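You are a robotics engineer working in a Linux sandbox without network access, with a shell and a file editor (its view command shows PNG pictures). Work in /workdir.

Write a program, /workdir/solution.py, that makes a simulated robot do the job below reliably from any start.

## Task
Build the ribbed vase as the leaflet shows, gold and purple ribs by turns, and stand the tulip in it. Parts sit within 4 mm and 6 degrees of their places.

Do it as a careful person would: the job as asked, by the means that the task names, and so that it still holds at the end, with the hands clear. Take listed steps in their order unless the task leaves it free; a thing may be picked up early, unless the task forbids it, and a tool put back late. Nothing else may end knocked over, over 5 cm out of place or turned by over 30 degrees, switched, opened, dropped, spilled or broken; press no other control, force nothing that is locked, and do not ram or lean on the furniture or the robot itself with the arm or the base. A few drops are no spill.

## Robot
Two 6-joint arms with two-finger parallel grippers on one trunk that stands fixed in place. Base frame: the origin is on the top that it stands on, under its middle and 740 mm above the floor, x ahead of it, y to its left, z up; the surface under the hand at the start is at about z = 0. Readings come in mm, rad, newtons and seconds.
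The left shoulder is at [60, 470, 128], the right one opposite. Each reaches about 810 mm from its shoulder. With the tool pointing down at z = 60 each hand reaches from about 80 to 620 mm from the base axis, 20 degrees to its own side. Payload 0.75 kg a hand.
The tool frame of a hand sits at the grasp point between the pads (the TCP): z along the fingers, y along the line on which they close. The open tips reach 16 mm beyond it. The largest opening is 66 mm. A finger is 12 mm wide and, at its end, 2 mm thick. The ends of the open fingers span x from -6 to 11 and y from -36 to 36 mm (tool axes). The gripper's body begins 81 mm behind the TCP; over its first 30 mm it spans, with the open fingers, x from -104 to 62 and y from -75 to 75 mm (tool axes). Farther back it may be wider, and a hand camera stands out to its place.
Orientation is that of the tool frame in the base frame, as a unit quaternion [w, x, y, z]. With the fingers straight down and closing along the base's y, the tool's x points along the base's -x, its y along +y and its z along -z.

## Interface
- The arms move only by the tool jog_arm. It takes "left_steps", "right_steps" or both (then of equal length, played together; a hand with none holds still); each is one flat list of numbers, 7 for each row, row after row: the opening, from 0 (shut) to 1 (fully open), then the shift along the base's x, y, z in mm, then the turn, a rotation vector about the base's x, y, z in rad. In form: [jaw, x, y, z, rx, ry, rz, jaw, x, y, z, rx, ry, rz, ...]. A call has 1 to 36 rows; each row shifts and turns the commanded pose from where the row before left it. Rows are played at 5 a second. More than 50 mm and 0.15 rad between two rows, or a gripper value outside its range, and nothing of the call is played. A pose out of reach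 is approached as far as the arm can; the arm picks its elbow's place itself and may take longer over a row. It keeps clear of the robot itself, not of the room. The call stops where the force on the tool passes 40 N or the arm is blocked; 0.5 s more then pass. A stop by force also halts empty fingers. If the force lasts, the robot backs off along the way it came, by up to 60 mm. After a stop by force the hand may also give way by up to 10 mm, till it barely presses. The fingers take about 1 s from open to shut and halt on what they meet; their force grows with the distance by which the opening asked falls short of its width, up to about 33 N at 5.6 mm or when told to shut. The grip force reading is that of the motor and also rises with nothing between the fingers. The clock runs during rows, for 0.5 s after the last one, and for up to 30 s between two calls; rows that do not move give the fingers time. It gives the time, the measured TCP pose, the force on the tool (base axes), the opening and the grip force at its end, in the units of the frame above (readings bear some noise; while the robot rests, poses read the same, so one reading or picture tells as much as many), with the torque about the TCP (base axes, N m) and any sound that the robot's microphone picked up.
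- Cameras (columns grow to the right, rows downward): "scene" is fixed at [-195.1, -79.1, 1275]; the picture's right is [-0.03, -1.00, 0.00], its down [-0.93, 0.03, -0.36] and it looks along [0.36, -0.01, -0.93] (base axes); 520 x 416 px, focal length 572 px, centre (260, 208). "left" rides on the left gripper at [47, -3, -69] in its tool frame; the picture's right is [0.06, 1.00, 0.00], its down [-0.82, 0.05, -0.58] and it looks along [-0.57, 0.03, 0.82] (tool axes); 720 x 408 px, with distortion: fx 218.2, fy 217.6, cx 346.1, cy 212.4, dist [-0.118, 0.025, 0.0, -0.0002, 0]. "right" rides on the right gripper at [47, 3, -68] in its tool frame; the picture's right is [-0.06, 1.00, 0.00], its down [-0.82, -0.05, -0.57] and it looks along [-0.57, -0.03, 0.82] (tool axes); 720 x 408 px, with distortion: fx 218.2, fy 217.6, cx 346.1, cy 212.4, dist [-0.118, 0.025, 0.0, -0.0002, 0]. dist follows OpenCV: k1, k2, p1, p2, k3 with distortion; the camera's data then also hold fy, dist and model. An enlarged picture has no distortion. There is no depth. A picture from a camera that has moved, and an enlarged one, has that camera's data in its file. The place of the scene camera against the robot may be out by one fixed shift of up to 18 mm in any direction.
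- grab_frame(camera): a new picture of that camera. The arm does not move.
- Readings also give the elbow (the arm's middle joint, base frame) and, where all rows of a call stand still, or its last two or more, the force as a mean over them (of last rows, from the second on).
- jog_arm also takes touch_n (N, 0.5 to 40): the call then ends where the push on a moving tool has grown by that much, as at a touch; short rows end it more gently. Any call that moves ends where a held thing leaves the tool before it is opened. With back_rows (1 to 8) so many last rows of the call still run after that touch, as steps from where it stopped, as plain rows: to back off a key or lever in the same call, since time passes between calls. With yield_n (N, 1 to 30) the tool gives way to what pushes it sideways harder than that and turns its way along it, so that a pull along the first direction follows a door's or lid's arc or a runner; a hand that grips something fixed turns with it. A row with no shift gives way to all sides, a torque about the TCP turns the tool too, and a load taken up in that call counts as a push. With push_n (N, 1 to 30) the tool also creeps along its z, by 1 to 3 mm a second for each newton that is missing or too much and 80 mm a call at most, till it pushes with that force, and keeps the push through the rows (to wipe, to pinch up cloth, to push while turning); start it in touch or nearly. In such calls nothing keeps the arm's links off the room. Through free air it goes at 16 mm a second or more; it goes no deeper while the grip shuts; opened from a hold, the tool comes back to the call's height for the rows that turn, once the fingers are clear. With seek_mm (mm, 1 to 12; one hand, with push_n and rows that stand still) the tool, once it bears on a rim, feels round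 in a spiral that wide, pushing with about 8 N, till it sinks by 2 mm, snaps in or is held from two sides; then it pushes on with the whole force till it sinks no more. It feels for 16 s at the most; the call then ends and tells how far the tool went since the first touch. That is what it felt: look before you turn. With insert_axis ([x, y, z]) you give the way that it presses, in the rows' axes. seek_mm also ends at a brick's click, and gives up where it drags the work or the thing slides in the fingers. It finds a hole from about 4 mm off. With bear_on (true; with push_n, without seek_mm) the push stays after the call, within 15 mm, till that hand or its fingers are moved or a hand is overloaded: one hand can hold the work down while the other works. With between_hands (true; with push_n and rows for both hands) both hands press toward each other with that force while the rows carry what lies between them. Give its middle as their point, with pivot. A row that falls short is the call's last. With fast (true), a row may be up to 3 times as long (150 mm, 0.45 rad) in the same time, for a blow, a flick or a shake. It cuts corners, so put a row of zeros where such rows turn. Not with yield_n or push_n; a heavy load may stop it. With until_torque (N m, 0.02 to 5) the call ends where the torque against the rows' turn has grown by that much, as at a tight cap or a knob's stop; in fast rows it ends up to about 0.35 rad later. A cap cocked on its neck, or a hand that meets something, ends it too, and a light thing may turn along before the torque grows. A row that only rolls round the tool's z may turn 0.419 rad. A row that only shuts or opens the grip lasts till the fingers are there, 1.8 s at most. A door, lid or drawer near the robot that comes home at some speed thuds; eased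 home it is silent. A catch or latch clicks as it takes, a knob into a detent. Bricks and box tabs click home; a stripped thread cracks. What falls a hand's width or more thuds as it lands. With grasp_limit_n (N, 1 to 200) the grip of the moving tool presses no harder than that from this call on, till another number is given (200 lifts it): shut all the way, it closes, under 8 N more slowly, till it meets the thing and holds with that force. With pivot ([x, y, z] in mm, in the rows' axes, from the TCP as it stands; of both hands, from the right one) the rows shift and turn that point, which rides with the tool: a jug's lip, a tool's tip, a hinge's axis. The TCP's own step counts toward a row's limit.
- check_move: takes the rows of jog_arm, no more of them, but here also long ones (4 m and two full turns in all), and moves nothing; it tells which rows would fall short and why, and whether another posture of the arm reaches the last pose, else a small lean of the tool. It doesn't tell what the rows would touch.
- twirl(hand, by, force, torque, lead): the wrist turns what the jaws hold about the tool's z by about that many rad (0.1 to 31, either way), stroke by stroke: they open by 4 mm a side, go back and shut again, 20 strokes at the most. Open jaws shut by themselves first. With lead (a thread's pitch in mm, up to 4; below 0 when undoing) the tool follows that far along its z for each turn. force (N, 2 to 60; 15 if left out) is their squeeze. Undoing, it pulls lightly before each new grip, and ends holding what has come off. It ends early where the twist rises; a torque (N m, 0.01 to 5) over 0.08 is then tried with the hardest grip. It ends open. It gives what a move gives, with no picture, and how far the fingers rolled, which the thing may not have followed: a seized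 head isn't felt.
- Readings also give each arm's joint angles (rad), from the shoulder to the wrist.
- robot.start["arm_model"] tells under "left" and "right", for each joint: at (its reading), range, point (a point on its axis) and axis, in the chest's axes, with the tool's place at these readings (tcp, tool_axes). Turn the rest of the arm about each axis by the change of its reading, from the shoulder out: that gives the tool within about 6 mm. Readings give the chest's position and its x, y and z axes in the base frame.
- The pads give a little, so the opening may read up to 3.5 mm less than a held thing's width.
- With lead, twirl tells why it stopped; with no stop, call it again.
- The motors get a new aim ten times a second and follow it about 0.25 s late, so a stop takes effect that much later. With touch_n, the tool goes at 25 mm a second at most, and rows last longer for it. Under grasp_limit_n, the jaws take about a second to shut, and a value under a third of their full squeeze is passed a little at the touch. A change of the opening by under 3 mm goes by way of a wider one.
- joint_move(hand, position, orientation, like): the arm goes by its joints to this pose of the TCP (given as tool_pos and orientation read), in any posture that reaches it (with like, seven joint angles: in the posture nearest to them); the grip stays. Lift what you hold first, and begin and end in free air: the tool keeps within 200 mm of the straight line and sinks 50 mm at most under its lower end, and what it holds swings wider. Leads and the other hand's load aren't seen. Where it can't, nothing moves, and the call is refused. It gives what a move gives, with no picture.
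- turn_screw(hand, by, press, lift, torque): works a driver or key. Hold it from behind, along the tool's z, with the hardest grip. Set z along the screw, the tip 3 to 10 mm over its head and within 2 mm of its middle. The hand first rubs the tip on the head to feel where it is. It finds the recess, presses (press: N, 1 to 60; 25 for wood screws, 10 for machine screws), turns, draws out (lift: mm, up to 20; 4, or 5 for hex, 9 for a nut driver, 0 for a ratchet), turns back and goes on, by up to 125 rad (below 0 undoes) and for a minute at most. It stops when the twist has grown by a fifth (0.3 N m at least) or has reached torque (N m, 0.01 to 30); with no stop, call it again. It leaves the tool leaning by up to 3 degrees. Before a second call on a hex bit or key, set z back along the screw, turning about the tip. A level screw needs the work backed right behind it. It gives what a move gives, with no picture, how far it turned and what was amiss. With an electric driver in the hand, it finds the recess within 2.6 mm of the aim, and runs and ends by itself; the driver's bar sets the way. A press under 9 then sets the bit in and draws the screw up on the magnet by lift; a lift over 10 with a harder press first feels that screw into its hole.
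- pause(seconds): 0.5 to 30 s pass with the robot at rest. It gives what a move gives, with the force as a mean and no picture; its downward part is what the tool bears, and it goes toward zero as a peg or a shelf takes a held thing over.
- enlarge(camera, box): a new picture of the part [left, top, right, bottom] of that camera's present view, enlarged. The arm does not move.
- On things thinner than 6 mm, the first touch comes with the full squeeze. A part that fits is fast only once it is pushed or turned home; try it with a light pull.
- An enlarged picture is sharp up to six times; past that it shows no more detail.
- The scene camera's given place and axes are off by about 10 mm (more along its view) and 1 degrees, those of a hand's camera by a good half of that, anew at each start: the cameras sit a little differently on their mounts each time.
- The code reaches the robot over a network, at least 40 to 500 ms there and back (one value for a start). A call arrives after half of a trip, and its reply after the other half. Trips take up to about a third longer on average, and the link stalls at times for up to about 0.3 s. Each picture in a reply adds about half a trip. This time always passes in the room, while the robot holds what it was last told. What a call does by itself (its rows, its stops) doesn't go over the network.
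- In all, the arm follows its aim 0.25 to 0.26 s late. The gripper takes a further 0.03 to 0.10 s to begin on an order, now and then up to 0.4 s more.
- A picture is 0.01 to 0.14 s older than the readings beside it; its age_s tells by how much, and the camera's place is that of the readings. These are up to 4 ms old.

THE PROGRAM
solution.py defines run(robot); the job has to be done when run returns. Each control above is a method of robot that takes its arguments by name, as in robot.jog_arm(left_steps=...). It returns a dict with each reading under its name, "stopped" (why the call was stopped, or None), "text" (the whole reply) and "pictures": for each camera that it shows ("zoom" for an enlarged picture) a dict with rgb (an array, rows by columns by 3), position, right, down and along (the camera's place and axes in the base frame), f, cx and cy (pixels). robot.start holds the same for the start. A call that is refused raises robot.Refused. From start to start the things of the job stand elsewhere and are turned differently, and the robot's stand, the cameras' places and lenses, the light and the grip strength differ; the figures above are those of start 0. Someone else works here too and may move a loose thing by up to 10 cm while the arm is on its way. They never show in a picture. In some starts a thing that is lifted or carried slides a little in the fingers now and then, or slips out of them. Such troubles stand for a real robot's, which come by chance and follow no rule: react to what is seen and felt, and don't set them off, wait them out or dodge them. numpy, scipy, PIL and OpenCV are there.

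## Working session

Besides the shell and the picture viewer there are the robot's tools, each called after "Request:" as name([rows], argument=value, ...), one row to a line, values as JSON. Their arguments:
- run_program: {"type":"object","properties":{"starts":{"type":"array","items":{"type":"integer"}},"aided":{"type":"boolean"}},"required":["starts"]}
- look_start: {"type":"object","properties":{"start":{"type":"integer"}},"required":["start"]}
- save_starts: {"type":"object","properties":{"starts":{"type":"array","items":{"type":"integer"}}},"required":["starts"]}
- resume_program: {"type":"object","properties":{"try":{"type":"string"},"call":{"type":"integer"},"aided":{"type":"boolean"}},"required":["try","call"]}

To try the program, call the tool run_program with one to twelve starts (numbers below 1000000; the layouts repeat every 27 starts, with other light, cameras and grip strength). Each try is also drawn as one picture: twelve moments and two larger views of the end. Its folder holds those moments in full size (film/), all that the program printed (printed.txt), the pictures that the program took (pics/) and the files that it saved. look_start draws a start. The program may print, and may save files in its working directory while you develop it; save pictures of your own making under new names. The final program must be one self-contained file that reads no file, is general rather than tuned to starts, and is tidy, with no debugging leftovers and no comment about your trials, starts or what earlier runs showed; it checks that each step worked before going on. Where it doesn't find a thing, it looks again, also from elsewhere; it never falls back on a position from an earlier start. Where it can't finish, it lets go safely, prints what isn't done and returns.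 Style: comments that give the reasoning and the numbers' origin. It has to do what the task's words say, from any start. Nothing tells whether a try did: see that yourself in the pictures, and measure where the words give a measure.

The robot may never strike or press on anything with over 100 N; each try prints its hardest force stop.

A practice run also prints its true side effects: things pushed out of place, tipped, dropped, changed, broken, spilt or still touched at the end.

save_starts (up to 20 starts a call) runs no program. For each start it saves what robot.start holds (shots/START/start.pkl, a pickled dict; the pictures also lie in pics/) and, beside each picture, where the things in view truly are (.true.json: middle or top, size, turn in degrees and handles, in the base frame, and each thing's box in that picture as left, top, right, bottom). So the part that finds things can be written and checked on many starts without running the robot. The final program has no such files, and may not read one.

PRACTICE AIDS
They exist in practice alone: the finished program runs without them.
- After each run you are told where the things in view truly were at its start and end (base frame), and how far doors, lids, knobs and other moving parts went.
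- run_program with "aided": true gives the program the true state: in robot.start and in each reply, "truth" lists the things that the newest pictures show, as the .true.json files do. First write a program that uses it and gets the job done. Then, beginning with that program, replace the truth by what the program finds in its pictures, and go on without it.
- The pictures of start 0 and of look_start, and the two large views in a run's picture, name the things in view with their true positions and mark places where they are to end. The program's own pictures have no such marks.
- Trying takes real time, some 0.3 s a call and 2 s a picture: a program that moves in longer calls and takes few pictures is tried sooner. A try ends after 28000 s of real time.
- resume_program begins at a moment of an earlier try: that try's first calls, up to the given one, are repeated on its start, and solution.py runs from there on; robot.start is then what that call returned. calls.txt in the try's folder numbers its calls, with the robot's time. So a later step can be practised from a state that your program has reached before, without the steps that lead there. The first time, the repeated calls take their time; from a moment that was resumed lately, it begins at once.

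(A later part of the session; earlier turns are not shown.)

```bash
cd /workdir && cat src/e_job.py
```

```text
# ----------------------------------------------------------------- the job

def hand_pose(p, yaw=0.0, tilt=0.0, roll=0.0):
    """Fingers down, the camera looking toward `yaw`; tilt swings the tips that way too."""
    return Pose(p, about(EZ, yaw) @ about(EY, -tilt) @ about(EX, roll) @ DOWN)


def backed(tool, by):
    return tool @ Pose((0, 0, -by))


def best_of(candidates, penalty):
    """The (score, item) that is best after its penalty, which is only worked out where it can matter."""
    best = (-math.inf, None)
    for score, item in sorted(candidates, key=lambda c: -c[0]):
        if score <= best[0]:
            break
        best = max(best, (score - penalty(item), item), key=lambda c: c[0])
    return best


def awkwardness(q):
    """Straight elbows and wrists, and joints near their stops, move the tool less finely."""
    return 5 * max(0, 0.7 - q[2]) + 4 * max(0, 0.7 - q[4]) + 0.4 * abs(q[3]) + 2 * max(0, abs(q[5]) - 2.6)


# How a part goes to a seat: the hand and its grasp, how far off the fingers are clear of the
# part, its spin where it is taken and where it is put, and the height from which it is let go.
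Plan = namedtuple("Plan", "score arm grasp clear taken put drop seat")


class Job:
    def __init__(self, robot):
        self.link = Link(robot)
        self.arms = [Arm(self.link, "left"), Arm(self.link, "right")]
        self.foot = Thing(FOOT, Pose((0, 0, FOOT_TOP)))
        self.furniture = FIXTURES + [self.foot]
        self.holder, self.held, self.grip, self.width = None, None, None, 0.0
        ribs = [Part(f"{kind.colour} rib {n % 3 + 1}", kind, rack_seat(y, 0 if abs(y) == 190 else 180))
                for n, (kind, y) in enumerate(zip([GOLD] * 3 + [PURPLE] * 3, RACK_PLACES))]
        self.parts = ribs + [Part("tube", TUBE, HOLDER), Part("collar", COLLAR), Part("tulip", TULIP)]

    # ---- where things are

    def other(self, arm):
        return self.arms[arm is self.arms[0]]

    def limbs(self, arm, q=None, gap=None):
        """An arm's hand, forearm and load."""
        things = limb(arm, arm.joints() if q is None else q, arm.gap() if gap is None else gap)
        return things + ([Thing(self.held.shape, things[0].pose @ self.grip)] if arm is self.holder else [])

    def scenery(self, but=None):
        return [t for t in self.furniture + self.parts if t.pose is not None and t is not but and t is not self.held]

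    def clearance(self, arm):
        """How near the arm and its load come to anything, as a function of its joint angles."""
        things, neighbour = self.scenery() + FLOOR, self.limbs(self.other(arm))
        gap = max(arm.gap(), arm.jaw * MAX_GAP)
        # The other arm is given 20 mm more, as only part of it is modelled.
        return lambda q: min(min(t.gap_to(things), t.gap_to(neighbour) - 20) for t in self.limbs(arm, q, gap))

    def slot(self, angle):
        # From the gate, 18 mm farther out, a rib comes in without passing over its neighbours.
        return Seat(angle, self.foot.pose @ Pose(SLOT_RADIUS * heading(angle), about(EZ, angle)), [15], 18 * heading(angle) + 34 * EZ)

    def middle_seat(self, part):
        """Heights of the tube, collar and tulip over the foot's top, from the parts' own sizes."""
        z, entries, drops = {"tube": (-16, [147, 16], (0, 4, 8)), "collar": (112, [19], (0,)),
                             "tulip": (-16, [158], range(12, 50, 7))}[part.name]
        return Seat(part.name, self.foot.pose.shifted(0, 0, z), entries, (max(entries[0], 142 - z) + 16) * EZ, drops)

    def rests(self, part):
        """Places where a part can wait to be taken anew: a rack or the holder, else a clear stretch of the mat.

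        The foot will not do, as a rib pulled out of it jams and lifts it."""
        if part.shape is GOLD.shape:
            used = [p.seat.name for p in self.parts if p.seat]
            seats = [rack_seat(y, yaw) for y in sorted(RACK_PLACES, key=abs) for yaw in (0, 180)]
            return [seat for seat in seats if seat.name not in used]
        return [HOLDER] if part.kind is TUBE else self.clearings(part, part.kind.lying[0])

    def clearings(self, part, posture):
        """Seats on the mat for a part in this posture, those with most room round them first."""
        things, seats = self.scenery(part), []
        for x, y, yaw in itertools.product(range(-80, 140, 30), range(-270, 271, 45), range(0, 360, 30)):
            pose = Pose(R=about(EZ, yaw)) @ posture
            pose = pose.shifted(vec(x, y, BOARD_Z - pose(part.shape.corners)[:, 2].min()) - pose(part.shape.centre) * [1, 1, 0])
            corners = pose(part.shape.corners)[:, :2]
            if np.all((corners > BOARD_BOX[::2]) & (corners < BOARD_BOX[1::2])) and (yaw == 0 or part.kind is not COLLAR):
                seats.append((Thing(part.shape, pose).gap_to(things) - norm((pose.p - part.middle())[:2]) / 100, pose))
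        return [Seat("mat", pose, [], 50 * EZ, (2,)) for room, pose in sorted(seats, key=lambda s: -s[0])[:12] if room > 8]

    # ---- moving

    def check(self, stopped):
        """Turn a lost load or a cut-short move into a Trouble."""
        if stopped and self.held:
            self.link.call("pause", seconds=1.5)
        if self.held and self.holder.gap() < 0.5 * self.width:
            part, tool = self.held, self.holder.pose()
            self.holder = self.held = part.pose = part.seat = None
            part.doubt, part.last_seen = True, tool.p
            raise Trouble(f"the {part.name} slipped out of the fingers")
        if stopped:
            raise Trouble(f"a move was cut short: {stopped}")

    def withdraw(self, arm):
        """After a mishap the hand may be in among things: a load comes out upward, bare fingers backward."""
        clearance = self.clearance(arm)
        for _ in range(14):
            out = arm.pose().shifted(15 * EZ) if arm is self.holder else backed(arm.pose(), 15)
            if clearance(arm.joints()) > 2.5 or arm.solve(out, 0.05) is None:
                break
            self.glide(arm, out, 5, False)

    def go(self, arm, goal):
        """Take a clear way to a pose or to joint angles."""
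        self.withdraw(arm)
        q = arm.solve(goal, 0.05) if isinstance(goal, Pose) else goal
        corners = None if q is None else route(arm, q, self.clearance(arm))
        if corners is None:
            raise Trouble(f"the {arm.side} arm has no clear way")
        self.check(arm.follow(arm.sweep(corners)))

    def glide(self, arm, goal, speed, free=True):
        self.check(arm.glide(goal, speed, free))

    def park(self, arm):
        """High beside its own stand, the hand is out of the other's way."""
        arm.jaw = 1.0
        q = arm.inverse(hand_pose((230, -arm.sign * 420, 290), arm.sign * 30))
        if arm.travel(arm.joints(), q) > 40:
            self.go(arm, q)

    # ---- looking

    def look(self, arm, thing):
        """An enlarged picture of a thing; the full one before it fixes the camera's place."""
        view = arm.look()
        uv = view.pixels(thing.pose(thing.shape.corners))
        rim = 22 * view.f[0] / norm(thing.middle() - view.pose.p)
        low = np.clip(uv.min(0) - rim, 0, view.size - 40)
        high = np.clip(uv.max(0) + rim, low + 40, view.size)
        close = arm.look(vec(low, high).astype(int).tolist())
        close.blockers, close.whole = self.blockers(thing, self.arms), view
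        return close

    def blockers(self, thing, arms):
        return self.scenery(thing) + [t for arm in arms for t in self.limbs(arm)[:2 if thing is self.held else 3]]

    def viewpoints(self, arm, thing, heights, dips, taken=()):
        """The best (score, joint angles) from which the arm's camera sees a thing, well apart from those taken.

        `heights` are in degrees over the thing, `dips` how far it lies toward the fingers in the picture."""
        centre, here, eye = thing.middle(), arm.joints(), arm.mount().p
        flat = thing.shape is GOLD.shape
        candidates = []
        for yaw, height, dip, far in itertools.product(range(0, 360, 15), heights, dips, (200, 250, 320)):
            sight = heading(yaw) * math.cos(math.radians(height)) - EZ * math.sin(math.radians(height))
            if any(sight @ unit(centre - place) > math.cos(math.radians(35)) for place in taken):
                continue
            tool = hand_pose(centre - far * sight, yaw, 55 - height - dip) @ Pose(-eye)
            q = arm.solve(tool, 0.15)
            if q is not None:
                side_on = flat * 5 * (1 - min(abs(sight @ thing.pose.R[:, 1]), 0.9))
                candidates.append((-far / 100 - arm.travel(here, q) / 400 - side_on - awkwardness(q) - abs(height - heights[0]) / 20, q))
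        clearance = self.clearance(arm)
        things = self.blockers(thing, [self.other(arm)])

        def penalty(q):
            if clearance(q) < 18:
                return math.inf
            hand = limb(arm, q, MAX_GAP)[0]
            camera = hand.pose(eye)
            points = thing.pose(outline(thing.shape, thing.pose.inv()(camera), 6.0)[0])
            return 8 * hidden(camera, points, things + [hand]).mean()

        return best_of(candidates, penalty)

    def views_of(self, thing, arms, heights, dips, count=2):
        """Enlarged pictures of a thing from different sides, by the arm that is best placed."""
        arm, (_, q) = max(((arm, self.viewpoints(arm, thing, heights, dips)) for arm in arms), key=lambda c: c[1][0])
        views, arm.jaw = [], 1.0
        if len(arms) > 1:
            self.park(self.other(arm))
        self.withdraw(arm)
        tried = []
        while q is not None and len(tried) < count + 2:
            tried.append((arm.true_pose(q) @ arm.mount()).p)
            corners = route(arm, q, self.clearance(arm))
            if corners:
                self.check(arm.follow(arm.sweep(corners)))
                views.append(self.look(arm, thing))
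            q = self.viewpoints(arm, thing, heights, dips, tried)[1] if len(views) < count else None
        if not views:
            raise Trouble("no camera can be brought into view")
        return views

    def survey(self):
        """Calibrate both arms on the mat's grid, in postures that turn every joint, high over all parts."""
        views = {}
        for arm in self.arms:
            # The foot stands about this far ahead and to the right; the grid search allows for 160 mm either way.
            arm.errors[:2] = -250, 60
            views[arm] = [arm.place_view(View(self.link.state["pictures"][arm.side]), 8)]
        for arm in self.arms:
            if not arm.fixes:
                arm.errors[:4] = self.other(arm).errors[:4]
        for x, y, z, yaw, tilt, roll in ((20, 140, 230, 0, 0, 0), (30, 200, 240, 60, -10, 0), (60, 140, 230, -40, 15, 0),
                                         (40, 150, 215, 95, 0, 0), (20, 200, 215, 10, -20, 15), (40, 180, 215, 30, 20, -15)):
            goals = {arm: arm.solve(hand_pose((x, -arm.sign * y, z), arm.sign * yaw, tilt, arm.sign * roll)) for arm in self.arms}
            self.check(self.link.follow({arm: arm.sweep([q]) for arm, q in goals.items() if q is not None}))
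            for arm in self.arms:
                views[arm].append(arm.look(cells=1 if arm.fixes else 8))
        for arm in self.arms:
            if len(arm.fixes) < 3:
                raise Trouble(f"the {arm.side} camera does not find the mat")
            arm.finger_points = finger_edge_points(views[arm], arm.read_mount)
            arm.refit()
            arm.teal = np.median(np.vstack([v.log_colours(1.0)[mat_mask(v)] for v in views[arm]]), 0)
            for view in views[arm]:
                view.teal = arm.teal
        views = [view for arm in self.arms for view in views[arm] if view.fixed]
        self.furniture += [Thing(STANDS, self.arms[1].base()), Thing(LEAFLET, leaflet_pose(views))]
        for part in self.parts[-2:]:
            self.spot(part, views)

    def spot(self, part, views):
        """Look for a part that lies loose; it gets the pose that the pictures agree with best, if any."""
        best = 0.45
        for view in sorted(views, key=lambda v: -likeness(v, part.kind.colour).sum())[:4]:
            view.blockers = self.scenery(part)
            for guess in lying_guesses(view, part.kind):
                pose, share = fit([view], part.kind.colour, part.kind.face, guess, (5, 5, 2, 4, 4, 4))
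                if share > best:
                    best, part.pose = share, pose
        return best > 0.45

    def find(self, part):
        """Measure a part from two sides; if it is not where it was, search the table, nearest first."""
        if part.pose is not None:
            if self.measure(part):
                return
            part.last_seen, part.pose, part.seat = part.middle(), None, None
        spots = [vec(x, y, 0) for x in (-130, 0, 130) for y in (-400, -250, -90, 90, 250)]
        for spot in [part.last_seen * [1, 1, 0]] + sorted(spots, key=lambda s: norm((s - part.last_seen)[:2])):
            try:
                views = self.views_of(Thing(Shape(box((-60, 60), (-60, 60), (9, 10))), Pose(spot)), self.arms, (70, 55), (-20,), 1)
            except Trouble:
                continue
            if self.spot(part, [views[0].whole]):
                if self.measure(part):
                    return
                part.pose = None
        raise Trouble(f"the {part.name} is nowhere to be seen")

    def measure(self, part):
        """Refit a part's pose from two sides; True if it is there."""
        kind = part.kind
        views = self.views_of(part, self.arms, (35, 50, 20) if part.seat else (60, 70, 45), (0, -20))
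        pose, share = fit(views, kind.colour, kind.face, part.pose, (4, 4, 4, 4, 4, 4))
        if share < 0.6 and not part.seat and self.spot(part, [views[0].whole]):
            pose, share = fit(views, kind.colour, kind.face, part.pose, (5, 5, 5, 8, 8, 5))
        if share > 0.45:
            part.pose, part.doubt = pose, False
        return share > 0.45

    def measure_foot(self, arms):
        """The foot has a millimetre and two degrees of play between its stops, and each rib stirs it."""
        views = [self.look(arm, self.foot) for arm in arms]
        pose, share = fit(views, "holes", FOOT_HOLES, self.foot.pose, (0.7, 0.7, 0.1, 0.1, 0.1, 1))
        if share > 0.4:
            self.foot.pose = pose

    def measure_grip(self, seat):
        """The other hand looks how the part sits in the fingers."""
        arm, viewer, part = self.holder, self.other(self.holder), self.held
        kind, rib = part.kind, part.shape is GOLD.shape
        for rise in (0, 40, 80):
            self.go(arm, arm.pose().shifted(rise * EZ)) if rise else None
            tool = arm.look().tool
            part.pose = tool @ self.grip
            if self.viewpoints(viewer, part, (30, 45, 15), (0, 15))[0] > -12:
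                break
        views = self.views_of(part, [viewer], (30, 45, 15), (0, 15))
        if seat.name in SLOT_ANGLES or kind is TUBE:
            self.measure_foot(self.arms)
        self.park(viewer)
        # It can only have slid along the pads and turned between them.
        best = (None, 0.0)
        for angle in (0, 12, -12, 25, -25, 40, -40):
            guess = tool @ Pose(R=about(EY, angle)) @ self.grip
            best = max(best, fit(views, kind.colour, kind.face, guess, (4, 0.7, 4, 0.5 if rib else 1.5, 5, 0.5 if rib else 1.5), tool),
                       key=lambda f: f[1])
            if best[1] > 0.7:
                break
        if best[1] < 0.35:
            raise Trouble(f"the {part.name} cannot be made out in the fingers")
        self.grip = tool.inv() @ best[0]

    # ---- planning

    def rate(self, arm, ways, things):
        """The best (score, choice) of some ways, each a choice, its cost and the tool's poses with the fingers' gaps."""
        candidates = []
        for choice, cost, stops in ways:
            qs = list(itertools.takewhile(lambda q: q is not None, (arm.solve(tool) for tool, _ in stops)))
            if len(qs) == len(stops) and abs(np.diff(qs, axis=0)).max() < 1.0:
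                candidates.append((-cost - max(map(awkwardness, qs)), (choice, qs, [gap for _, gap in stops])))

        def penalty(way):
            _, qs, gaps = way
            room = 7.0
            for q, gap in zip(qs + [(a + b) / 2 for a, b in zip(qs, qs[1:])], gaps + gaps[1:]):
                hand, fore = limb(arm, q, gap)
                # Fingertips may go nearer to the table than to things that they could push.
                room = min(room, hand.gap_to(things), 4 * hand.gap_to(FLOOR), fore.gap_to(things + FLOOR) - 8)
                if room < 2:
                    return math.inf
            return 1.5 * (7 - room)

        score, way = best_of(candidates, penalty)
        return score, way and way[0]

    def rate_taking(self, arm, part, pose, seat, grasp, clear):
        lift = (seat.gate[2] if seat else 40) * EZ
        ways = []
        for spin in part.kind.spins:
            tool = pose @ spin @ grasp.tool
            if tool.R[2, 2] < -0.2:
                ways.append((spin, (not seat) * 5 * (1 + tool.R[2, 2]),
                             [(backed(tool, clear), grasp.opening), (tool, grasp.opening), (tool.shifted(lift), grasp.width)]))
        return self.rate(arm, ways, self.scenery(part))

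    def rate_putting(self, arm, part, seat, tool, grasp, clear):
        """`tool` is the tool's pose in the part's frame."""
        ways = []
        for spin, drop in itertools.product(part.kind.spins, seat.drops):
            home = seat.pose @ spin @ tool
            end = home.shifted(drop * EZ)
            ways.append(((spin, drop), drop / 8, [(home.shifted(seat.gate), grasp.width), (home.shifted(0, 0, seat.gate[2] - 6), grasp.width),
                                                  (end, grasp.release), (backed(end, clear), grasp.release)]))
        return self.rate(arm, ways, self.scenery(part))

    def plan(self, part, pose, source, seat):
        """The best way to bring a part from a pose (in the source seat, if any) to a seat; or None."""
        best = None
        for grasp in sorted(part.kind.grasps, key=lambda g: g.cost):
            if best and -grasp.cost <= best.score:
                break
            clear = clear_of(part.shape, grasp)
            for arm in self.arms if clear else ():
                taking, taken = self.rate_taking(arm, part, pose, source, grasp, clear)
                if taken is None or (best and taking - grasp.cost <= best.score):
                    continue
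                putting, put = self.rate_putting(arm, part, seat, grasp.tool, grasp, clear)
                if put and (not best or taking + putting - grasp.cost > best.score):
                    best = Plan(taking + putting - grasp.cost, arm, grasp, clear, taken, *put, seat)
        return best

    def choose(self, part, seat):
        """Straight to the seat; or, if no one grasp does that well, first to a free slot where it can be taken anew."""
        best = self.plan(part, part.pose, part.seat, seat)
        score = best.score if best else -math.inf
        for rest in self.rests(part) if score < -12 else ():
            second = rest.name != seat.name and self.plan(part, rest.pose, rest.entries and rest, seat)
            first = second and second.score - 3 > score and self.plan(part, part.pose, part.seat, rest)
            if first and min(first.score, second.score) - 3 > score:
                best, score = first, min(first.score, second.score) - 3
            if score > -12:
                break
        if not best:
            raise Trouble(f"no grasp brings the {part.name} to its place")
        return best

    # ---- handling

    def take(self, part, plan):
        arm, grasp, kind = plan.arm, plan.grasp, part.kind
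        self.park(self.other(arm))
        arm.jaw = grasp.opening / MAX_GAP
        self.go(arm, backed(part.pose @ plan.taken @ grasp.tool, plan.clear))
        view = self.look(arm, part)
        if kind is not TUBE:
            spread, pivot = ((0.4, 0.4, 0.4, 2, 1, 1), Pose(part.pose.p)) if part.seat else ((2, 2, 0.7, 1, 1, 1.5), None)
            pose, share = fit([view], kind.colour, kind.face, part.pose, spread, pivot)
            if share < 0.35:
                part.doubt = True
                raise Trouble(f"the {part.name} is not where it was")
            part.pose = pose
        tool = part.pose @ plan.taken @ grasp.tool
        self.glide(arm, backed(tool, plan.clear - 8), 5)
        self.glide(arm, backed(tool, 14), 8)
        self.glide(arm, backed(tool, 5), 4)
        self.glide(arm, tool, 3, bool(part.seat))
        if part.seat:
            arm.settle(tool, within=0.8, tries=2)
        missing = norm(arm.pose().p - tool.p)
        if missing < 5:
            arm.set_jaw(0)
        if missing >= 5 or abs(arm.gap() - grasp.width + 0.5) > 2.5 + 0.03 * grasp.width:
            gap = arm.gap()
            arm.set_jaw(grasp.opening)
            self.glide(arm, backed(tool, plan.clear), 8, False)
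            part.doubt = True
            raise Trouble(f"the fingers missed the {part.name} (gap {gap:.1f} mm)")
        tool = arm.pose()
        self.holder, self.held, self.width = arm, part, grasp.width
        # Shutting, the fingers square the part to themselves.
        self.grip = squared(tool.inv() @ part.pose @ plan.taken, grasp)
        lift, part.seat = (part.seat.gate[2] if part.seat else 40) * EZ, None
        self.glide(arm, tool.shifted(lift / 2), 3, False)
        self.glide(arm, tool.shifted(lift), 6, False)

    def lower(self, plan, offsets):
        """Lower the held part into its seat; True once it is in. After a miss it is back at the gate."""
        arm, seat = self.holder, plan.seat
        home, tip = seat.pose @ plan.put @ self.grip.inv(), self.grip(self.held.kind.tip)
        aside = np.zeros(2)

        def where():
            return arm.pose()(tip) - home(tip)

        def sink(level):
            """Down to a level or a stop. The arm gives by 1 mm for 2 N, so a stop is pushed with 12 N."""
            stalls = 0
            while stalls < 2 and where()[2] > level + 1:
                now = where()
                # The seat guides the part, and the hand goes with it.
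                across = aside + np.clip(now[:2] - aside, -1, 1)
                self.glide(arm, home.shifted(across, max(now[2] - 6, level - 1)), 2, False)
                stalls = stalls + 1 if now[2] - where()[2] < 0.8 else 0
            return where()[2]

        self.go(arm, home.shifted(seat.gate))
        self.glide(arm, home.shifted(0, 0, seat.gate[2] - 6), 6)
        arm.look()
        for entry, level in zip(seat.entries, seat.entries[1:] + [plan.drop or -3]):
            for aside in [aside + seat.pose.R[:2, :2] @ o for o in offsets]:
                if where()[2] > entry + 10:
                    self.glide(arm, home.shifted(aside, entry + 7), 4)
                arm.settle(home.shifted(aside, entry + 3.5), tip, 0.6)
                self.glide(arm, home.shifted(aside, entry - 3), 2, False)
                # Heights are good to 2 mm, so only a part that sinks by over twice that has gone in.
                if sink(max(level, entry - 18)) < entry - 4.5:
                    break
                self.glide(arm, home.shifted(aside, entry + 6), 3, False)
            else:
                self.glide(arm, home.shifted(aside, seat.gate[2] - 6), 5, False)
                self.glide(arm, home.shifted(seat.gate), 6)
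                return False
            while where()[2] > level + 32:
                self.glide(arm, home.shifted(aside, max(where()[2] - 25, level + 14)), 5)
        sink(level)
        return True

    def let_go(self, plan):
        arm, part = self.holder, self.held
        # With the push taken off first, the hand does not jump as the fingers open.
        self.glide(arm, arm.pose(), 4, False)
        self.holder = self.held = None
        part.pose, part.seat, part.doubt = plan.seat.pose, plan.seat if plan.seat.entries else None, True
        arm.set_jaw(plan.grasp.release)
        tool = arm.pose()
        self.glide(arm, backed(tool, 20), 4)
        self.glide(arm, backed(tool, plan.clear), 8)

    def lay(self, plan):
        """Lay the held part on the mat."""
        arm, home = self.holder, plan.seat.pose @ plan.put @ self.grip.inv()
        self.go(arm, home.shifted(plan.seat.gate))
        self.glide(arm, home.shifted(0, 0, 12), 6)
        self.glide(arm, home.shifted(0, 0, plan.drop), 3, False)
        self.let_go(plan)

    def place(self, plan, seat_for):
        """Bring the held part to the plan's seat and let it go there."""
        arm, part = self.holder, self.held
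        if not plan.seat.entries:
            return self.lay(plan)
        for spread in (1.2, 1.8, 2.5):
            self.go(arm, plan.seat.pose.shifted(plan.seat.gate) @ plan.put @ self.grip.inv())
            self.measure_grip(plan.seat)
            seat = seat_for() if plan.seat.name == seat_for().name else plan.seat
            put = self.rate_putting(arm, part, seat, self.grip.inv(), plan.grasp, plan.clear)[1]
            if put is None:
                raise Trouble(f"the {part.name} has slid too far in the fingers")
            plan = plan._replace(seat=seat, put=put[0], drop=put[1])
            if self.lower(plan, [vec(0, 0)] + [spread * heading(a)[:2] for a in (0, 180, 90, 270)]):
                return self.let_go(plan)
            print(f"the {part.name} did not go in")
        raise Trouble(f"the {part.name} does not go in")

    def put(self, part, seat_for):
        """Bring a part to its place in the vase; `seat_for` tells where that is by now."""
        plan = None
        for _ in range(8):
            try:
                if not self.held:
                    if part.doubt:
                        self.find(part)
                    if part.seat and part.seat.name == seat_for().name:
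                        return
                    plan = self.choose(part, seat_for())
                    self.take(part, plan)
                self.place(plan, seat_for)
            except Trouble as trouble:
                print(trouble)
        raise Trouble(f"the {part.name} is not in its place")

    def build(self):
        self.survey()
        # The leaflet: gold ribs, then purple ones between them, the tube, the collar, the tulip.
        for part, angle in zip(self.parts, (270, 30, 150, 90, 330, 210)):
            self.put(part, functools.partial(self.slot, angle))
        for part in self.parts[6:]:
            self.put(part, functools.partial(self.middle_seat, part))
        for arm in self.arms:
            self.park(arm)


def squared(grip, grasp):
    """A part's pose in the tool's frame, keeping only what the pads allow: a shift along them and a turn between them."""
    return Pose().nudged(Pose().to(grip @ grasp.tool) * vec(1, 0, 1, 0, 1, 0)) @ grasp.tool.inv()


def clear_of(shape, grasp):
    """How far back from a grasp the fingers are clear of the part; None if the part does not fit the hand there."""
    part = [Thing(shape)]
    if Thing(hand_shape(round(grasp.width) + 4), grasp.tool).gap_to(part) < 1:
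        return None
    return next(by for by in range(45, 200, 10) if Thing(hand_shape(0), backed(grasp.tool, by)).gap_to(part) > 8)


def run(robot):
    job = Job(robot)
    try:
        job.build()
    except Trouble as trouble:
        print("not done:", trouble)
```

```bash
cd /workdir && cat dev/spy.py dev/tail.py dev/build.sh dev/env.py dev/fake.py dev/redo.py dev/calls.py; cat /tmp/s.py; python3 dev/layouts.py
```

```text
# ======================= development only: truth against estimate
_log = open('spy.txt', 'w')
_print = print
def print(*a, **k):
    _print(*a, **k)
    if 'file' not in k: _print(*a, file=_log, flush=True)
def _truth(job, name):
    ts = [t for t in job._seen.values()] if False else job.link.state.get("truth") or []
    if isinstance(ts, dict): ts = ts.get("things", [])
    return [t for t in ts if name in t["name"]]
def _cmp(job, part, pose):
    base = job.arms[1].base()
    F = np.round(-base.p / 5) * 5 * [1, 1, 0]; F[0] = round((F[0] - 15) / 50) * 50 + 15; F[1] = round(F[1] / 50) * 50
    c = pose(part.shape.centre)
    key = {"gold": "gold vase rib", "purple": "purple vase rib", "teal": "tube", "yellow": "collar", "tulip": "tulip"}[part.kind.colour]
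    ts = _truth(job, key)
    if not ts: return f"est {c} (no truth)"
    t = min(ts, key=lambda t: norm(vec(t["centre"]) - F - c))
    tilt = math.degrees(math.acos(min(1, pose.R[2, 2]))); yaw = math.degrees(math.atan2(pose.R[1, 0], pose.R[0, 0]))
    return f"est {c} err {c - vec(t['centre']) + F} tilt {tilt:.0f}/{t['tilt']} yaw {yaw:.0f}/{t['yaw']:.0f}"
def _wrap(name, after):
    f = getattr(Job, name)
    def g(job, *a, **k):
        before = (job.held, job.grip)
        if name == 'lower': job._mark = len(job.link.robot.log)
        r = f(job, *a, **k)
        text = after(job, r, before, *a)
        if text: print(f"[{job.link.state['time_s']:.0f} #{len(job.link.robot.log) - 1}] {name} {text}", file=_log, flush=True)
        return r
    setattr(Job, name, g)
_shares = []
_fit = fit
def fit(*a, **k):
    r = _fit(*a, **k); _shares.append(round(float(r[1]), 2)); return r
def _sh():
    s = _shares[-4:]; _shares.clear(); return s
_wrap("survey", lambda j, r, b: f"fixes {[len(a.fixes) for a in j.arms]} leaflet {j.furniture[-1].pose.p} " + " | ".join(_cmp(j, p, p.pose) if p.pose else "none" for p in j.parts[-2:]) + str(_sh()))
_wrap("measure_foot", lambda j, r, b, a: f"{j.foot.pose.p[:2]} {np.degrees(rotvec(j.foot.pose.R))[2]:.1f} {_sh()} true {[(t['centre'][:2], t['yaw']) for t in _truth(j, 'foot')]}")
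_wrap("measure", lambda j, r, b, p: f"{p.name} {r} {_cmp(j, p, p.pose)} {_sh()}")
_wrap("choose", lambda j, r, b, p, s: f"{p.name} {r.arm.side}>{r.seat.name} score {r.score:.0f} at {r.grasp.tool.p} drop {r.drop}")
_wrap("take", lambda j, r, b, p, plan: f"gap {plan.arm.gap()} {_sh()} slip {plan.grasp.tool.to(j.grip.inv()) * vec(1, 1, 1, 57, 57, 57)}")
_wrap("measure_grip", lambda j, r, b, s: f"{_cmp(j, j.held, j.holder.pose() @ j.grip)} tip moved {j.grip(j.held.kind.tip) - b[1](j.held.kind.tip)} turned {np.degrees(b[1].to(j.grip)[3:])} {_sh()}")
_wrap("lower", lambda j, r, b, plan, o: f"{r} {_cmp(j, j.held, j.holder.pose() @ j.grip)} calls {len(j.link.robot.log) - j._mark}")

# checkpoints, so that resume_program can go on from the start of any part
import pickle as _pk, sys as _sys, types as _types, os as _os
_mod = _types.ModuleType("sol"); _sys.modules["sol"] = _mod
for _c in (Pose, View, Arm, Link, Shape, Thing, Part, Seat, Job):
    _c.__module__ = "sol"; setattr(_mod, _c.__name__, _c)
_named = {k: v for k, v in globals().items() if isinstance(v, (Shape, Kind))}
_named.update({k + ".shape": v.shape for k, v in list(_named.items()) if isinstance(v, Kind)})
class _P(_pk.Pickler):
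    def persistent_id(s, o):
        if isinstance(o, Link): return "link"
        return next((k for k, v in _named.items() if v is o), None) if isinstance(o, (Shape, Kind)) else None
_put = Job.put
def _saving_put(job, part, *a):
    n = len(job.link.robot.log) - 1
    _P(open(f"job{n}.pkl", "wb")).dump((job.__dict__, {k: v for k, v in job.link.state.items() if k != "pictures"}))
    print(f"== {part.name} from call {n}", file=_log, flush=True)
    return _put(job, part, *a)
Job.put = _saving_put
if _os.path.exists("/workdir/dev/resume.txt"):
    _init, _survey = Job.__init__, Job.survey
    def _resumed(job, robot):
        link = Link(robot)
        class U(_pk.Unpickler):
            def persistent_load(s, k): return link if k == "link" else _named[k]
        d, state = U(open(open("/workdir/dev/resume.txt").read().strip(), "rb")).load()
        link.state = {**state, **link.state}; job.__dict__.update(d)
    Job.__init__, Job.survey = _resumed, lambda job: None


# ======================= development only
import pickle as _pickle
np.set_printoptions(precision=1, suppress=True, linewidth=200)
class _Rec:
    def __init__(s, robot):
        s._r = robot; s.start = robot.start; s.Refused = robot.Refused; s.log = []; s.add('start', {}, robot.start)
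    def add(s, n, k, r):
        s.log.append((n, k, {**r, 'pictures': {c: {a: b for a, b in p.items() if a != 'rgb'} for c, p in r['pictures'].items()}}))
    def __getattr__(s, name):
        def f(**k):
            r = getattr(s._r, name)(**k); s.add(name, k, r); return r
        return f
_run = run
def run(robot):
    if type(robot).__name__ == 'Replay': return _run(robot)
    rec = _Rec(robot)
    try: _run(rec)
    finally: _pickle.dump(rec.log, open('log.pkl', 'wb'))
#!/bin/bash
# usage: dev/build.sh [extra files...]   (always appends the logging tail)
cd /workdir; cat src/[a-e]_*.py "$@" dev/tail.py > solution.py; python3 -m py_compile solution.py && wc -l solution.py
import sys,glob; sys.path.insert(0,'/workdir/dev')
exec(''.join(open(f).read() for f in sorted(glob.glob('/workdir/src/[a-e]_*.py'))))
from replay import *; from mont import mont
import time,pickle
np.set_printoptions(precision=1,suppress=True,linewidth=220)
class Rb: pass
def calib(run, upto=None):
    """replays the looks of a log through the calibration; gives arms and {call index: view}"""
    L=load(run); rb=Rb(); rb.start=L[0][2]; link=Link(rb)
    A={h:Arm(link,h) for h in ('left','right')}; V={}; O={h:[] for h in A}
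    for h,a in A.items(): a.errors[:2]=[-250,60]; O[h].append(a.place_view(View(rb.start['pictures'][h]),8))
    for i,(n,k,r) in enumerate(L):
        if i==0: continue
        if upto and i>upto: break
        link.state.update(r)
        if n in('grab_frame','enlarge') and k['camera']!='scene':
            h=k['camera']; a=A[h]; v=a.place_view(View(r['pictures'][h if n=='grab_frame' else 'zoom']),1 if len(O[h])<7 else 0)
            v.side=h; v.q={s:b.joints() for s,b in A.items()}; v.gap={s:b.gap() for s,b in A.items()}; v.zoom=n=='enlarge'; v.truth=r.get('truth'); V[i]=v
            if len(O[h])<7:
                O[h].append(v)
                if len(O[h])==7: a.finger_points=finger_edge_points(O[h],a.read_mount); a.refit()
    return L,A,V
def plane(v,frame,x0,x1,y0,y1,s):
    X,Y=np.meshgrid(np.arange(x0,x1,1/s),np.arange(y0,y1,1/s))
    uv=v.pixels(frame(np.stack([X,Y,0*X],-1))).astype(np.float32)
    return cv2.remap(np.ascontiguousarray(v.rgb[...,::-1]),uv[...,0],uv[...,1],cv2.INTER_CUBIC)
def fits(run):
    F=pickle.load(open(sorted(glob.glob(f'/workdir/runs/{run}*/fits.pkl'))[-1],'rb'))
    return F
def kind_of(colour): return {k.colour:k for k in (GOLD,PURPLE,TUBE,COLLAR,TULIP)}.get(colour)
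def views_in(f):
    for v,b in f['views']: v.blockers=b
    return [v for v,b in f['views']]
def draw(v,colour,shape,pose,like=False):
    L=likeness(v,colour)
    im=np.ascontiguousarray(v.rgb[...,::-1]) if not like else np.dstack([(L*255).astype(np.uint8)]*3)
    im=im.copy(); pts,out,miss,clear,px=edges_near(v,L,pose,shape,3.0)
    for p,m,c in zip(v.pixels(pts),miss,clear):
        cv2.circle(im,(int(round(p[0])),int(round(p[1]))),1,(0,255,0) if c>.5 and abs(m)<.8+px else (0,0,255) if c>.5 else (255,128,0),-1)
    return im
# kinematic stand-in: checks plans and routes on all layouts
exec(open('/workdir/dev/env.py').read())
from layouts import layout
def make(s):
    rb=Rb(); rb.start=pickle.load(open(f'/workdir/shots/{s}/start.pkl','rb'))
    T=layout(s)
    if s+27<40:
        for k,v in layout(s+27).items(): T.setdefault(k,v)
    F=vec(T['teal vase tube']['centre'])-[100,150,87]; job=Job(rb)
    for a in job.arms:
        a.errors[:2]=-F[:2]; a.q=a.joints(); a.g=66.
        a.joints=lambda read=None,a=a:a.q; a.gap=lambda a=a:a.g
    lf=T.get('vase leaflet',{'centre':F+[295,0,0],'yaw':-90})
    job.furniture+=[Thing(STANDS,job.arms[1].base()),Thing(LEAFLET,Pose((lf['centre'][0]-F[0]-93,0,0),about(EZ,lf['yaw']+90)))]
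    c,t=T['gold vase collar'],T['red glitter tulip']
    p=vec(c['centre'])-F; out=unit(vec(-1 if p[0]<-100 else int(p[0]>145),-int(p[1]<-300),0)+1e-9)
    R=turn(np.cross(EZ,out)*math.radians(c['tilt'])); job.parts[7].pose=Pose(p-R@[0,0,6.5],R)
    R=about(EZ,t['yaw'])@about(EX,t['tilt']); job.parts[8].pose=Pose(vec(t['centre'])-F-R@[0,0,111],R)
    return job,F
def go(job,arm,goal):
    q=arm.solve(goal,0.05) if isinstance(goal,Pose) else goal
    t=time.time(); c=None if q is None else route(arm,q,job.clearance(arm))
    if c is None: raise Trouble(f'no way line {sys._getframe(1).f_lineno} {arm.side} clear {job.clearance(arm)(arm.q):.0f} {q is not None and job.clearance(arm)(q)}')
    job.stat.append((len(c),time.time()-t)); arm.q=q; arm.g=arm.jaw*66 if arm is not job.holder else job.width
def play(job,part,seat,out):
    for k in range(3):
        t=time.time(); p=job.choose(part,seat); a=p.arm; g=p.grasp
        tilt=round(math.degrees(math.acos(-g.tool.R[2,2]))*np.sign(g.tool.R[0,2]+1e-9))
        out.append(f'{a.side[0]}>{p.seat.name}({p.score:.0f} h{g.tool.p[2]:.0f} t{tilt}{" d%d"%p.drop if p.drop else ""})')
        job.tp+=time.time()-t
        job.park(job.other(a)); a.jaw=g.opening/66; tool=part.pose@p.taken@g.tool
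        job.go(a,backed(tool,p.clear)); a.q=a.solve(tool.shifted(0,0,part.seat.gate[2] if part.seat else 40))
        job.holder,job.held,job.grip,job.width=a,part,g.tool.inv(),g.width; a.g=g.width; a.jaw=0
        job.go(a,p.seat.pose.shifted(p.seat.gate)@p.put@g.tool); o=job.other(a); part.pose=a.pose()@job.grip; load=part; vs=[]
        for i in range(0 if not p.seat.entries else 2):
            sc,q=job.viewpoints(o,load,(30,45,15),(0,15),vs)
            if q is None: out.append('NOVIEW'); break
            out.append('v%.0f'%sc)
            vs.append((o.true_pose(q)@o.mount()).p)
            try: job.go(o,q)
            except Trouble: out.append('NOWAY')
        job.park(o); home=p.seat.pose@p.put@g.tool
        job.go(a,home.shifted(p.seat.gate))
        job.holder=job.held=None; part.pose,part.seat=p.seat.pose,p.seat if p.seat.entries else None
        a.q=a.solve(backed(home.shifted(0,0,p.drop),p.clear)); a.g=g.release; a.jaw=a.g/66
        if p.seat.name==seat.name: return
if __name__=='__main__':
  Job.go=go
  for s in map(int,sys.argv[1:]):
    job,F=make(s); job.stat=[]; job.tp=0; out=[]; t=time.time()
    try:
        for part,angle in zip(job.parts,(270,30,150,90,330,210)): play(job,part,job.slot(angle),out)
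        for part in job.parts[6:]: play(job,part,job.middle_seat(part),out)
        for a in job.arms: job.park(a)
    except Trouble as e: out.append(str(e))
    print(s,F[:2],' '.join(out),'| legs',max(c for c,_ in job.stat),'t route %.0f plan %.0f all %.0f'%(sum(c for _,c in job.stat),job.tp,time.time()-t),flush=True)
# replays a run with the solution that made it and dumps every fit: redo.py run
import sys,glob,pickle,os; sys.path.insert(0,'/workdir/dev')
from replay import *
run_=sys.argv[1]; folder=sorted(glob.glob(f'/workdir/runs/{run_}*/log.pkl'))[-1][:-7]
src=open(folder+'solution.py').read().split('# ======================= development only')[0]
exec(src)
rb=Replay(run_); FITS=[]; _fit=fit; JOB=[]
_init=Job.__init__
def init(s,r): _init(s,r); JOB.append(s)
Job.__init__=init
def fit(views,colour,shape,guess,spread,pivot=None):
    r=_fit(views,colour,shape,guess,spread,pivot); j=JOB[0]
    FITS.append(dict(i=rb.i,by=sys._getframe(1).f_code.co_name,views=[(v,list(Thing(b.shape,b.pose) for b in v.blockers)) for v in views],colour=colour,guess=guess,spread=spread,pivot=pivot,result=r,truth=j.link.state.get('truth'),
                     grip=j.grip,holder=j.holder and j.holder.side,errors=[a.errors.copy() for a in j.arms]))
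    return r
try: run(rb)
except End as e: print('end',e)
pickle.dump(FITS,open(folder+'fits.pkl','wb')); print(len(FITS),'fits')
# usage: calls.py run side from to [thing]
import sys,pickle,glob,numpy as np
np.set_printoptions(precision=1,suppress=True,linewidth=220)
L=pickle.load(open(sorted(glob.glob(f'/workdir/runs/{sys.argv[1]}*/log.pkl'))[-1],'rb')); h=sys.argv[2]
for i in range(int(sys.argv[3]),min(int(sys.argv[4])+1,len(L))):
    n,k,r=L[i]; st=k.get(h+'_steps')
    s=f"{i} {r.get('time_s',0):.0f} {n[:4]}"
    if st: a=np.array(st).reshape(-1,7); s+=f" n{len(a)} d{a[:,1:4].sum(0)}"
    if h+'_tool_pos' in r and n=='jog_arm': s+=f" p{np.array(r[h+'_tool_pos'])} F{np.array(r[h+'_wrist_force'])} g{r[h+'_finger_gap']}"
    if r.get('stopped'): s+=' STOP '+r['stopped']
    for key in r:
        if 'sound' in key or 'heard' in key: s+=f' {key}={r[key]}'
    for t in r.get('truth') or []:
        if any(w in t['name'] for w in sys.argv[5:]) and (t['centre'][2]>86 or 'rib' not in t['name'] or t['tilt']>2): s+=f" | {t['name'][:6]} {np.array(t['centre'],int)} {t['yaw']:.0f} {t['tilt']}"
    print(s)
exec(open('/workdir/dev/env.py').read())
import os
if os.path.exists('/tmp/a.png'): os.remove('/tmp/a.png')
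ims=[]
for spec in sys.argv[1:]:
    run,i=spec.split(':'); f=[f for f in fits(run) if f['i']==int(i)]; f=max(f,key=lambda f:f['result'][1])
    k=kind_of(f['colour'])
    for v in views_in(f):
        print(spec,v.fixed,v.whole.fixed if hasattr(v,'whole') else '',v.pose.p,v.f[0])
        for l in (False,True): ims.append(draw(v,f['colour'],k.face if k else FOOT_HOLES,f['result'][0],l))
mont(ims,2,scale=1)
0 [265.0, -100.0] collar ([-1, -307, 15], -161.0, 0) tulip ([103, -34, 18], -50.0, 86) leaf ([295, 0, 133], -90.0)
1 [315.0, -50.0] collar ([116, -259, 15], 87.0, 0) tulip ([63, -164, 19], -179.0, 86) leaf ([279, 83, 133], -91.0)
2 [215.0, -50.0] collar ([-119, -254, 14], -170.0, 15) tulip ([143, -121, 19], -9.0, 86) leaf ([295, 0, 133], -90.0)
3 [215.0, 0.0] collar ([120, 75, 15], 8.0, 0) tulip ([123, -101, 19], 179.0, 86) leaf [None, None]
4 [265.0, -100.0] collar ([-32, -341, 11], -82.0, 9) tulip ([113, -40, 18], -39.0, 86) leaf ([299, 11, 133], -91.0)
5 [215.0, -100.0] collar ([93, -306, 15], 153.0, 0) tulip ([154, -34, 15], 16.0, 89) leaf ([295, 0, 133], -90.0)
6 [265.0, -100.0] collar ([111, -302, 15], 38.0, 0) tulip ([103, -75, 16], 118.0, 88) leaf ([295, 0, 133], -90.0)
7 [265.0, -100.0] collar ([142, -281, 15], 152.0, 0) tulip ([63, -121, 19], 147.0, 86) leaf ([286, -10, 133], -88.0)
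8 [215.0, -50.0] collar ([77, -307, 15], -92.0, 0) tulip ([146, -68, 15], -157.0, 89) leaf ([291, -4, 133], -89.0)
9 [215.0, -100.0] collar ([126, -247, 15], 126.0, 0) tulip ([160, -108, 15], 165.0, 89) leaf ([295, 0, 133], -90.0)
10 [265.0, -100.0] collar ([52, -300, 15], 23.0, 0) tulip ([123, -29, 19], 26.0, 86) leaf ([295, 0, 133], -90.0)
11 [215.0, -50.0] collar ([134, -223, 15], -172.0, 0) tulip ([152, -73, 15], -158.0, 89) leaf ([295, 0, 133], -90.0)
12 [265.0, -100.0] collar ([150, -311, 13], -129.0, 14) tulip ([106, -40, 19], -32.0, 86) leaf ([295, 0, 133], -90.0)
13 [215.0, -50.0] collar ([156, -281, 15], -15.0, 0) tulip ([147, -161, 16], -15.0, 84) leaf ([295, 0, 133], -90.0)
14 [265.0, -100.0] collar ([83, -309, 15], -89.0, 0) tulip ([54, -110, 28], 121.0, 92) leaf ([288, -35, 133], -89.0)
15 [215.0, -50.0] collar ([5, -339, 11], -57.0, 10) tulip ([151, -148, 15], 23.0, 89) leaf ([295, 0, 133], -90.0)
16 [215.0, -100.0] collar ([11, -372, 7], -140.0, 0) tulip ([118, -58, 18], -43.0, 85) leaf ([302, 16, 133], -90.0)
17 [265.0, -100.0] collar ([-56, -329, 13], 95.0, 12) tulip ([142, -30, 19], 7.0, 86) leaf ([290, 19, 133], -89.0)
18 [315.0, -50.0] collar ([-56, -306, 15], 153.0, 0) tulip ([63, -121, 19], -36.0, 86) leaf ([281, -116, 133], -91.0)
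19 [265.0, -100.0] collar ([-125, -147, 13], -118.0, 12) tulip ([108, -39, 18], -53.0, 85) leaf ([295, 0, 133], -90.0)
20 [265.0, -100.0] collar ([86, -292, 15], 70.0, 0) tulip ([135, -102, 19], -174.0, 86) leaf ([295, 0, 133], -90.0)
21 [215.0, -100.0] collar ([38, -126, 15], 176.0, 0) tulip ([155, -73, 19], -176.0, 86) leaf ([295, 0, 133], -90.0)
22 [265.0, -100.0] collar ([-20, -299, 15], -6.0, 0) tulip ([157, -46, 19], -179.0, 86) leaf ([294, 10, 133], -92.0)
23 [215.0, -50.0] collar ([75, -253, 15], -61.0, 0) tulip ([124, -109, 19], 0.0, 86) leaf ([290, 8, 133], -88.0)
24 [215.0, -50.0] collar ([62, -331, 12], -98.0, 12) tulip ([127, -50, 15], 38.0, 89) leaf ([295, 0, 133], -90.0)
25 [215.0, -50.0] collar ([57, -206, 15], 16.0, 0) tulip ([182, -104, 11], 179.0, 86) leaf ([299, 1, 133], -91.0)
26 [265.0, -100.0] collar ([170, -302, 12], 49.0, 12) tulip ([113, -85, 18], -49.0, 85) leaf ([295, 0, 133], -90.0)
```

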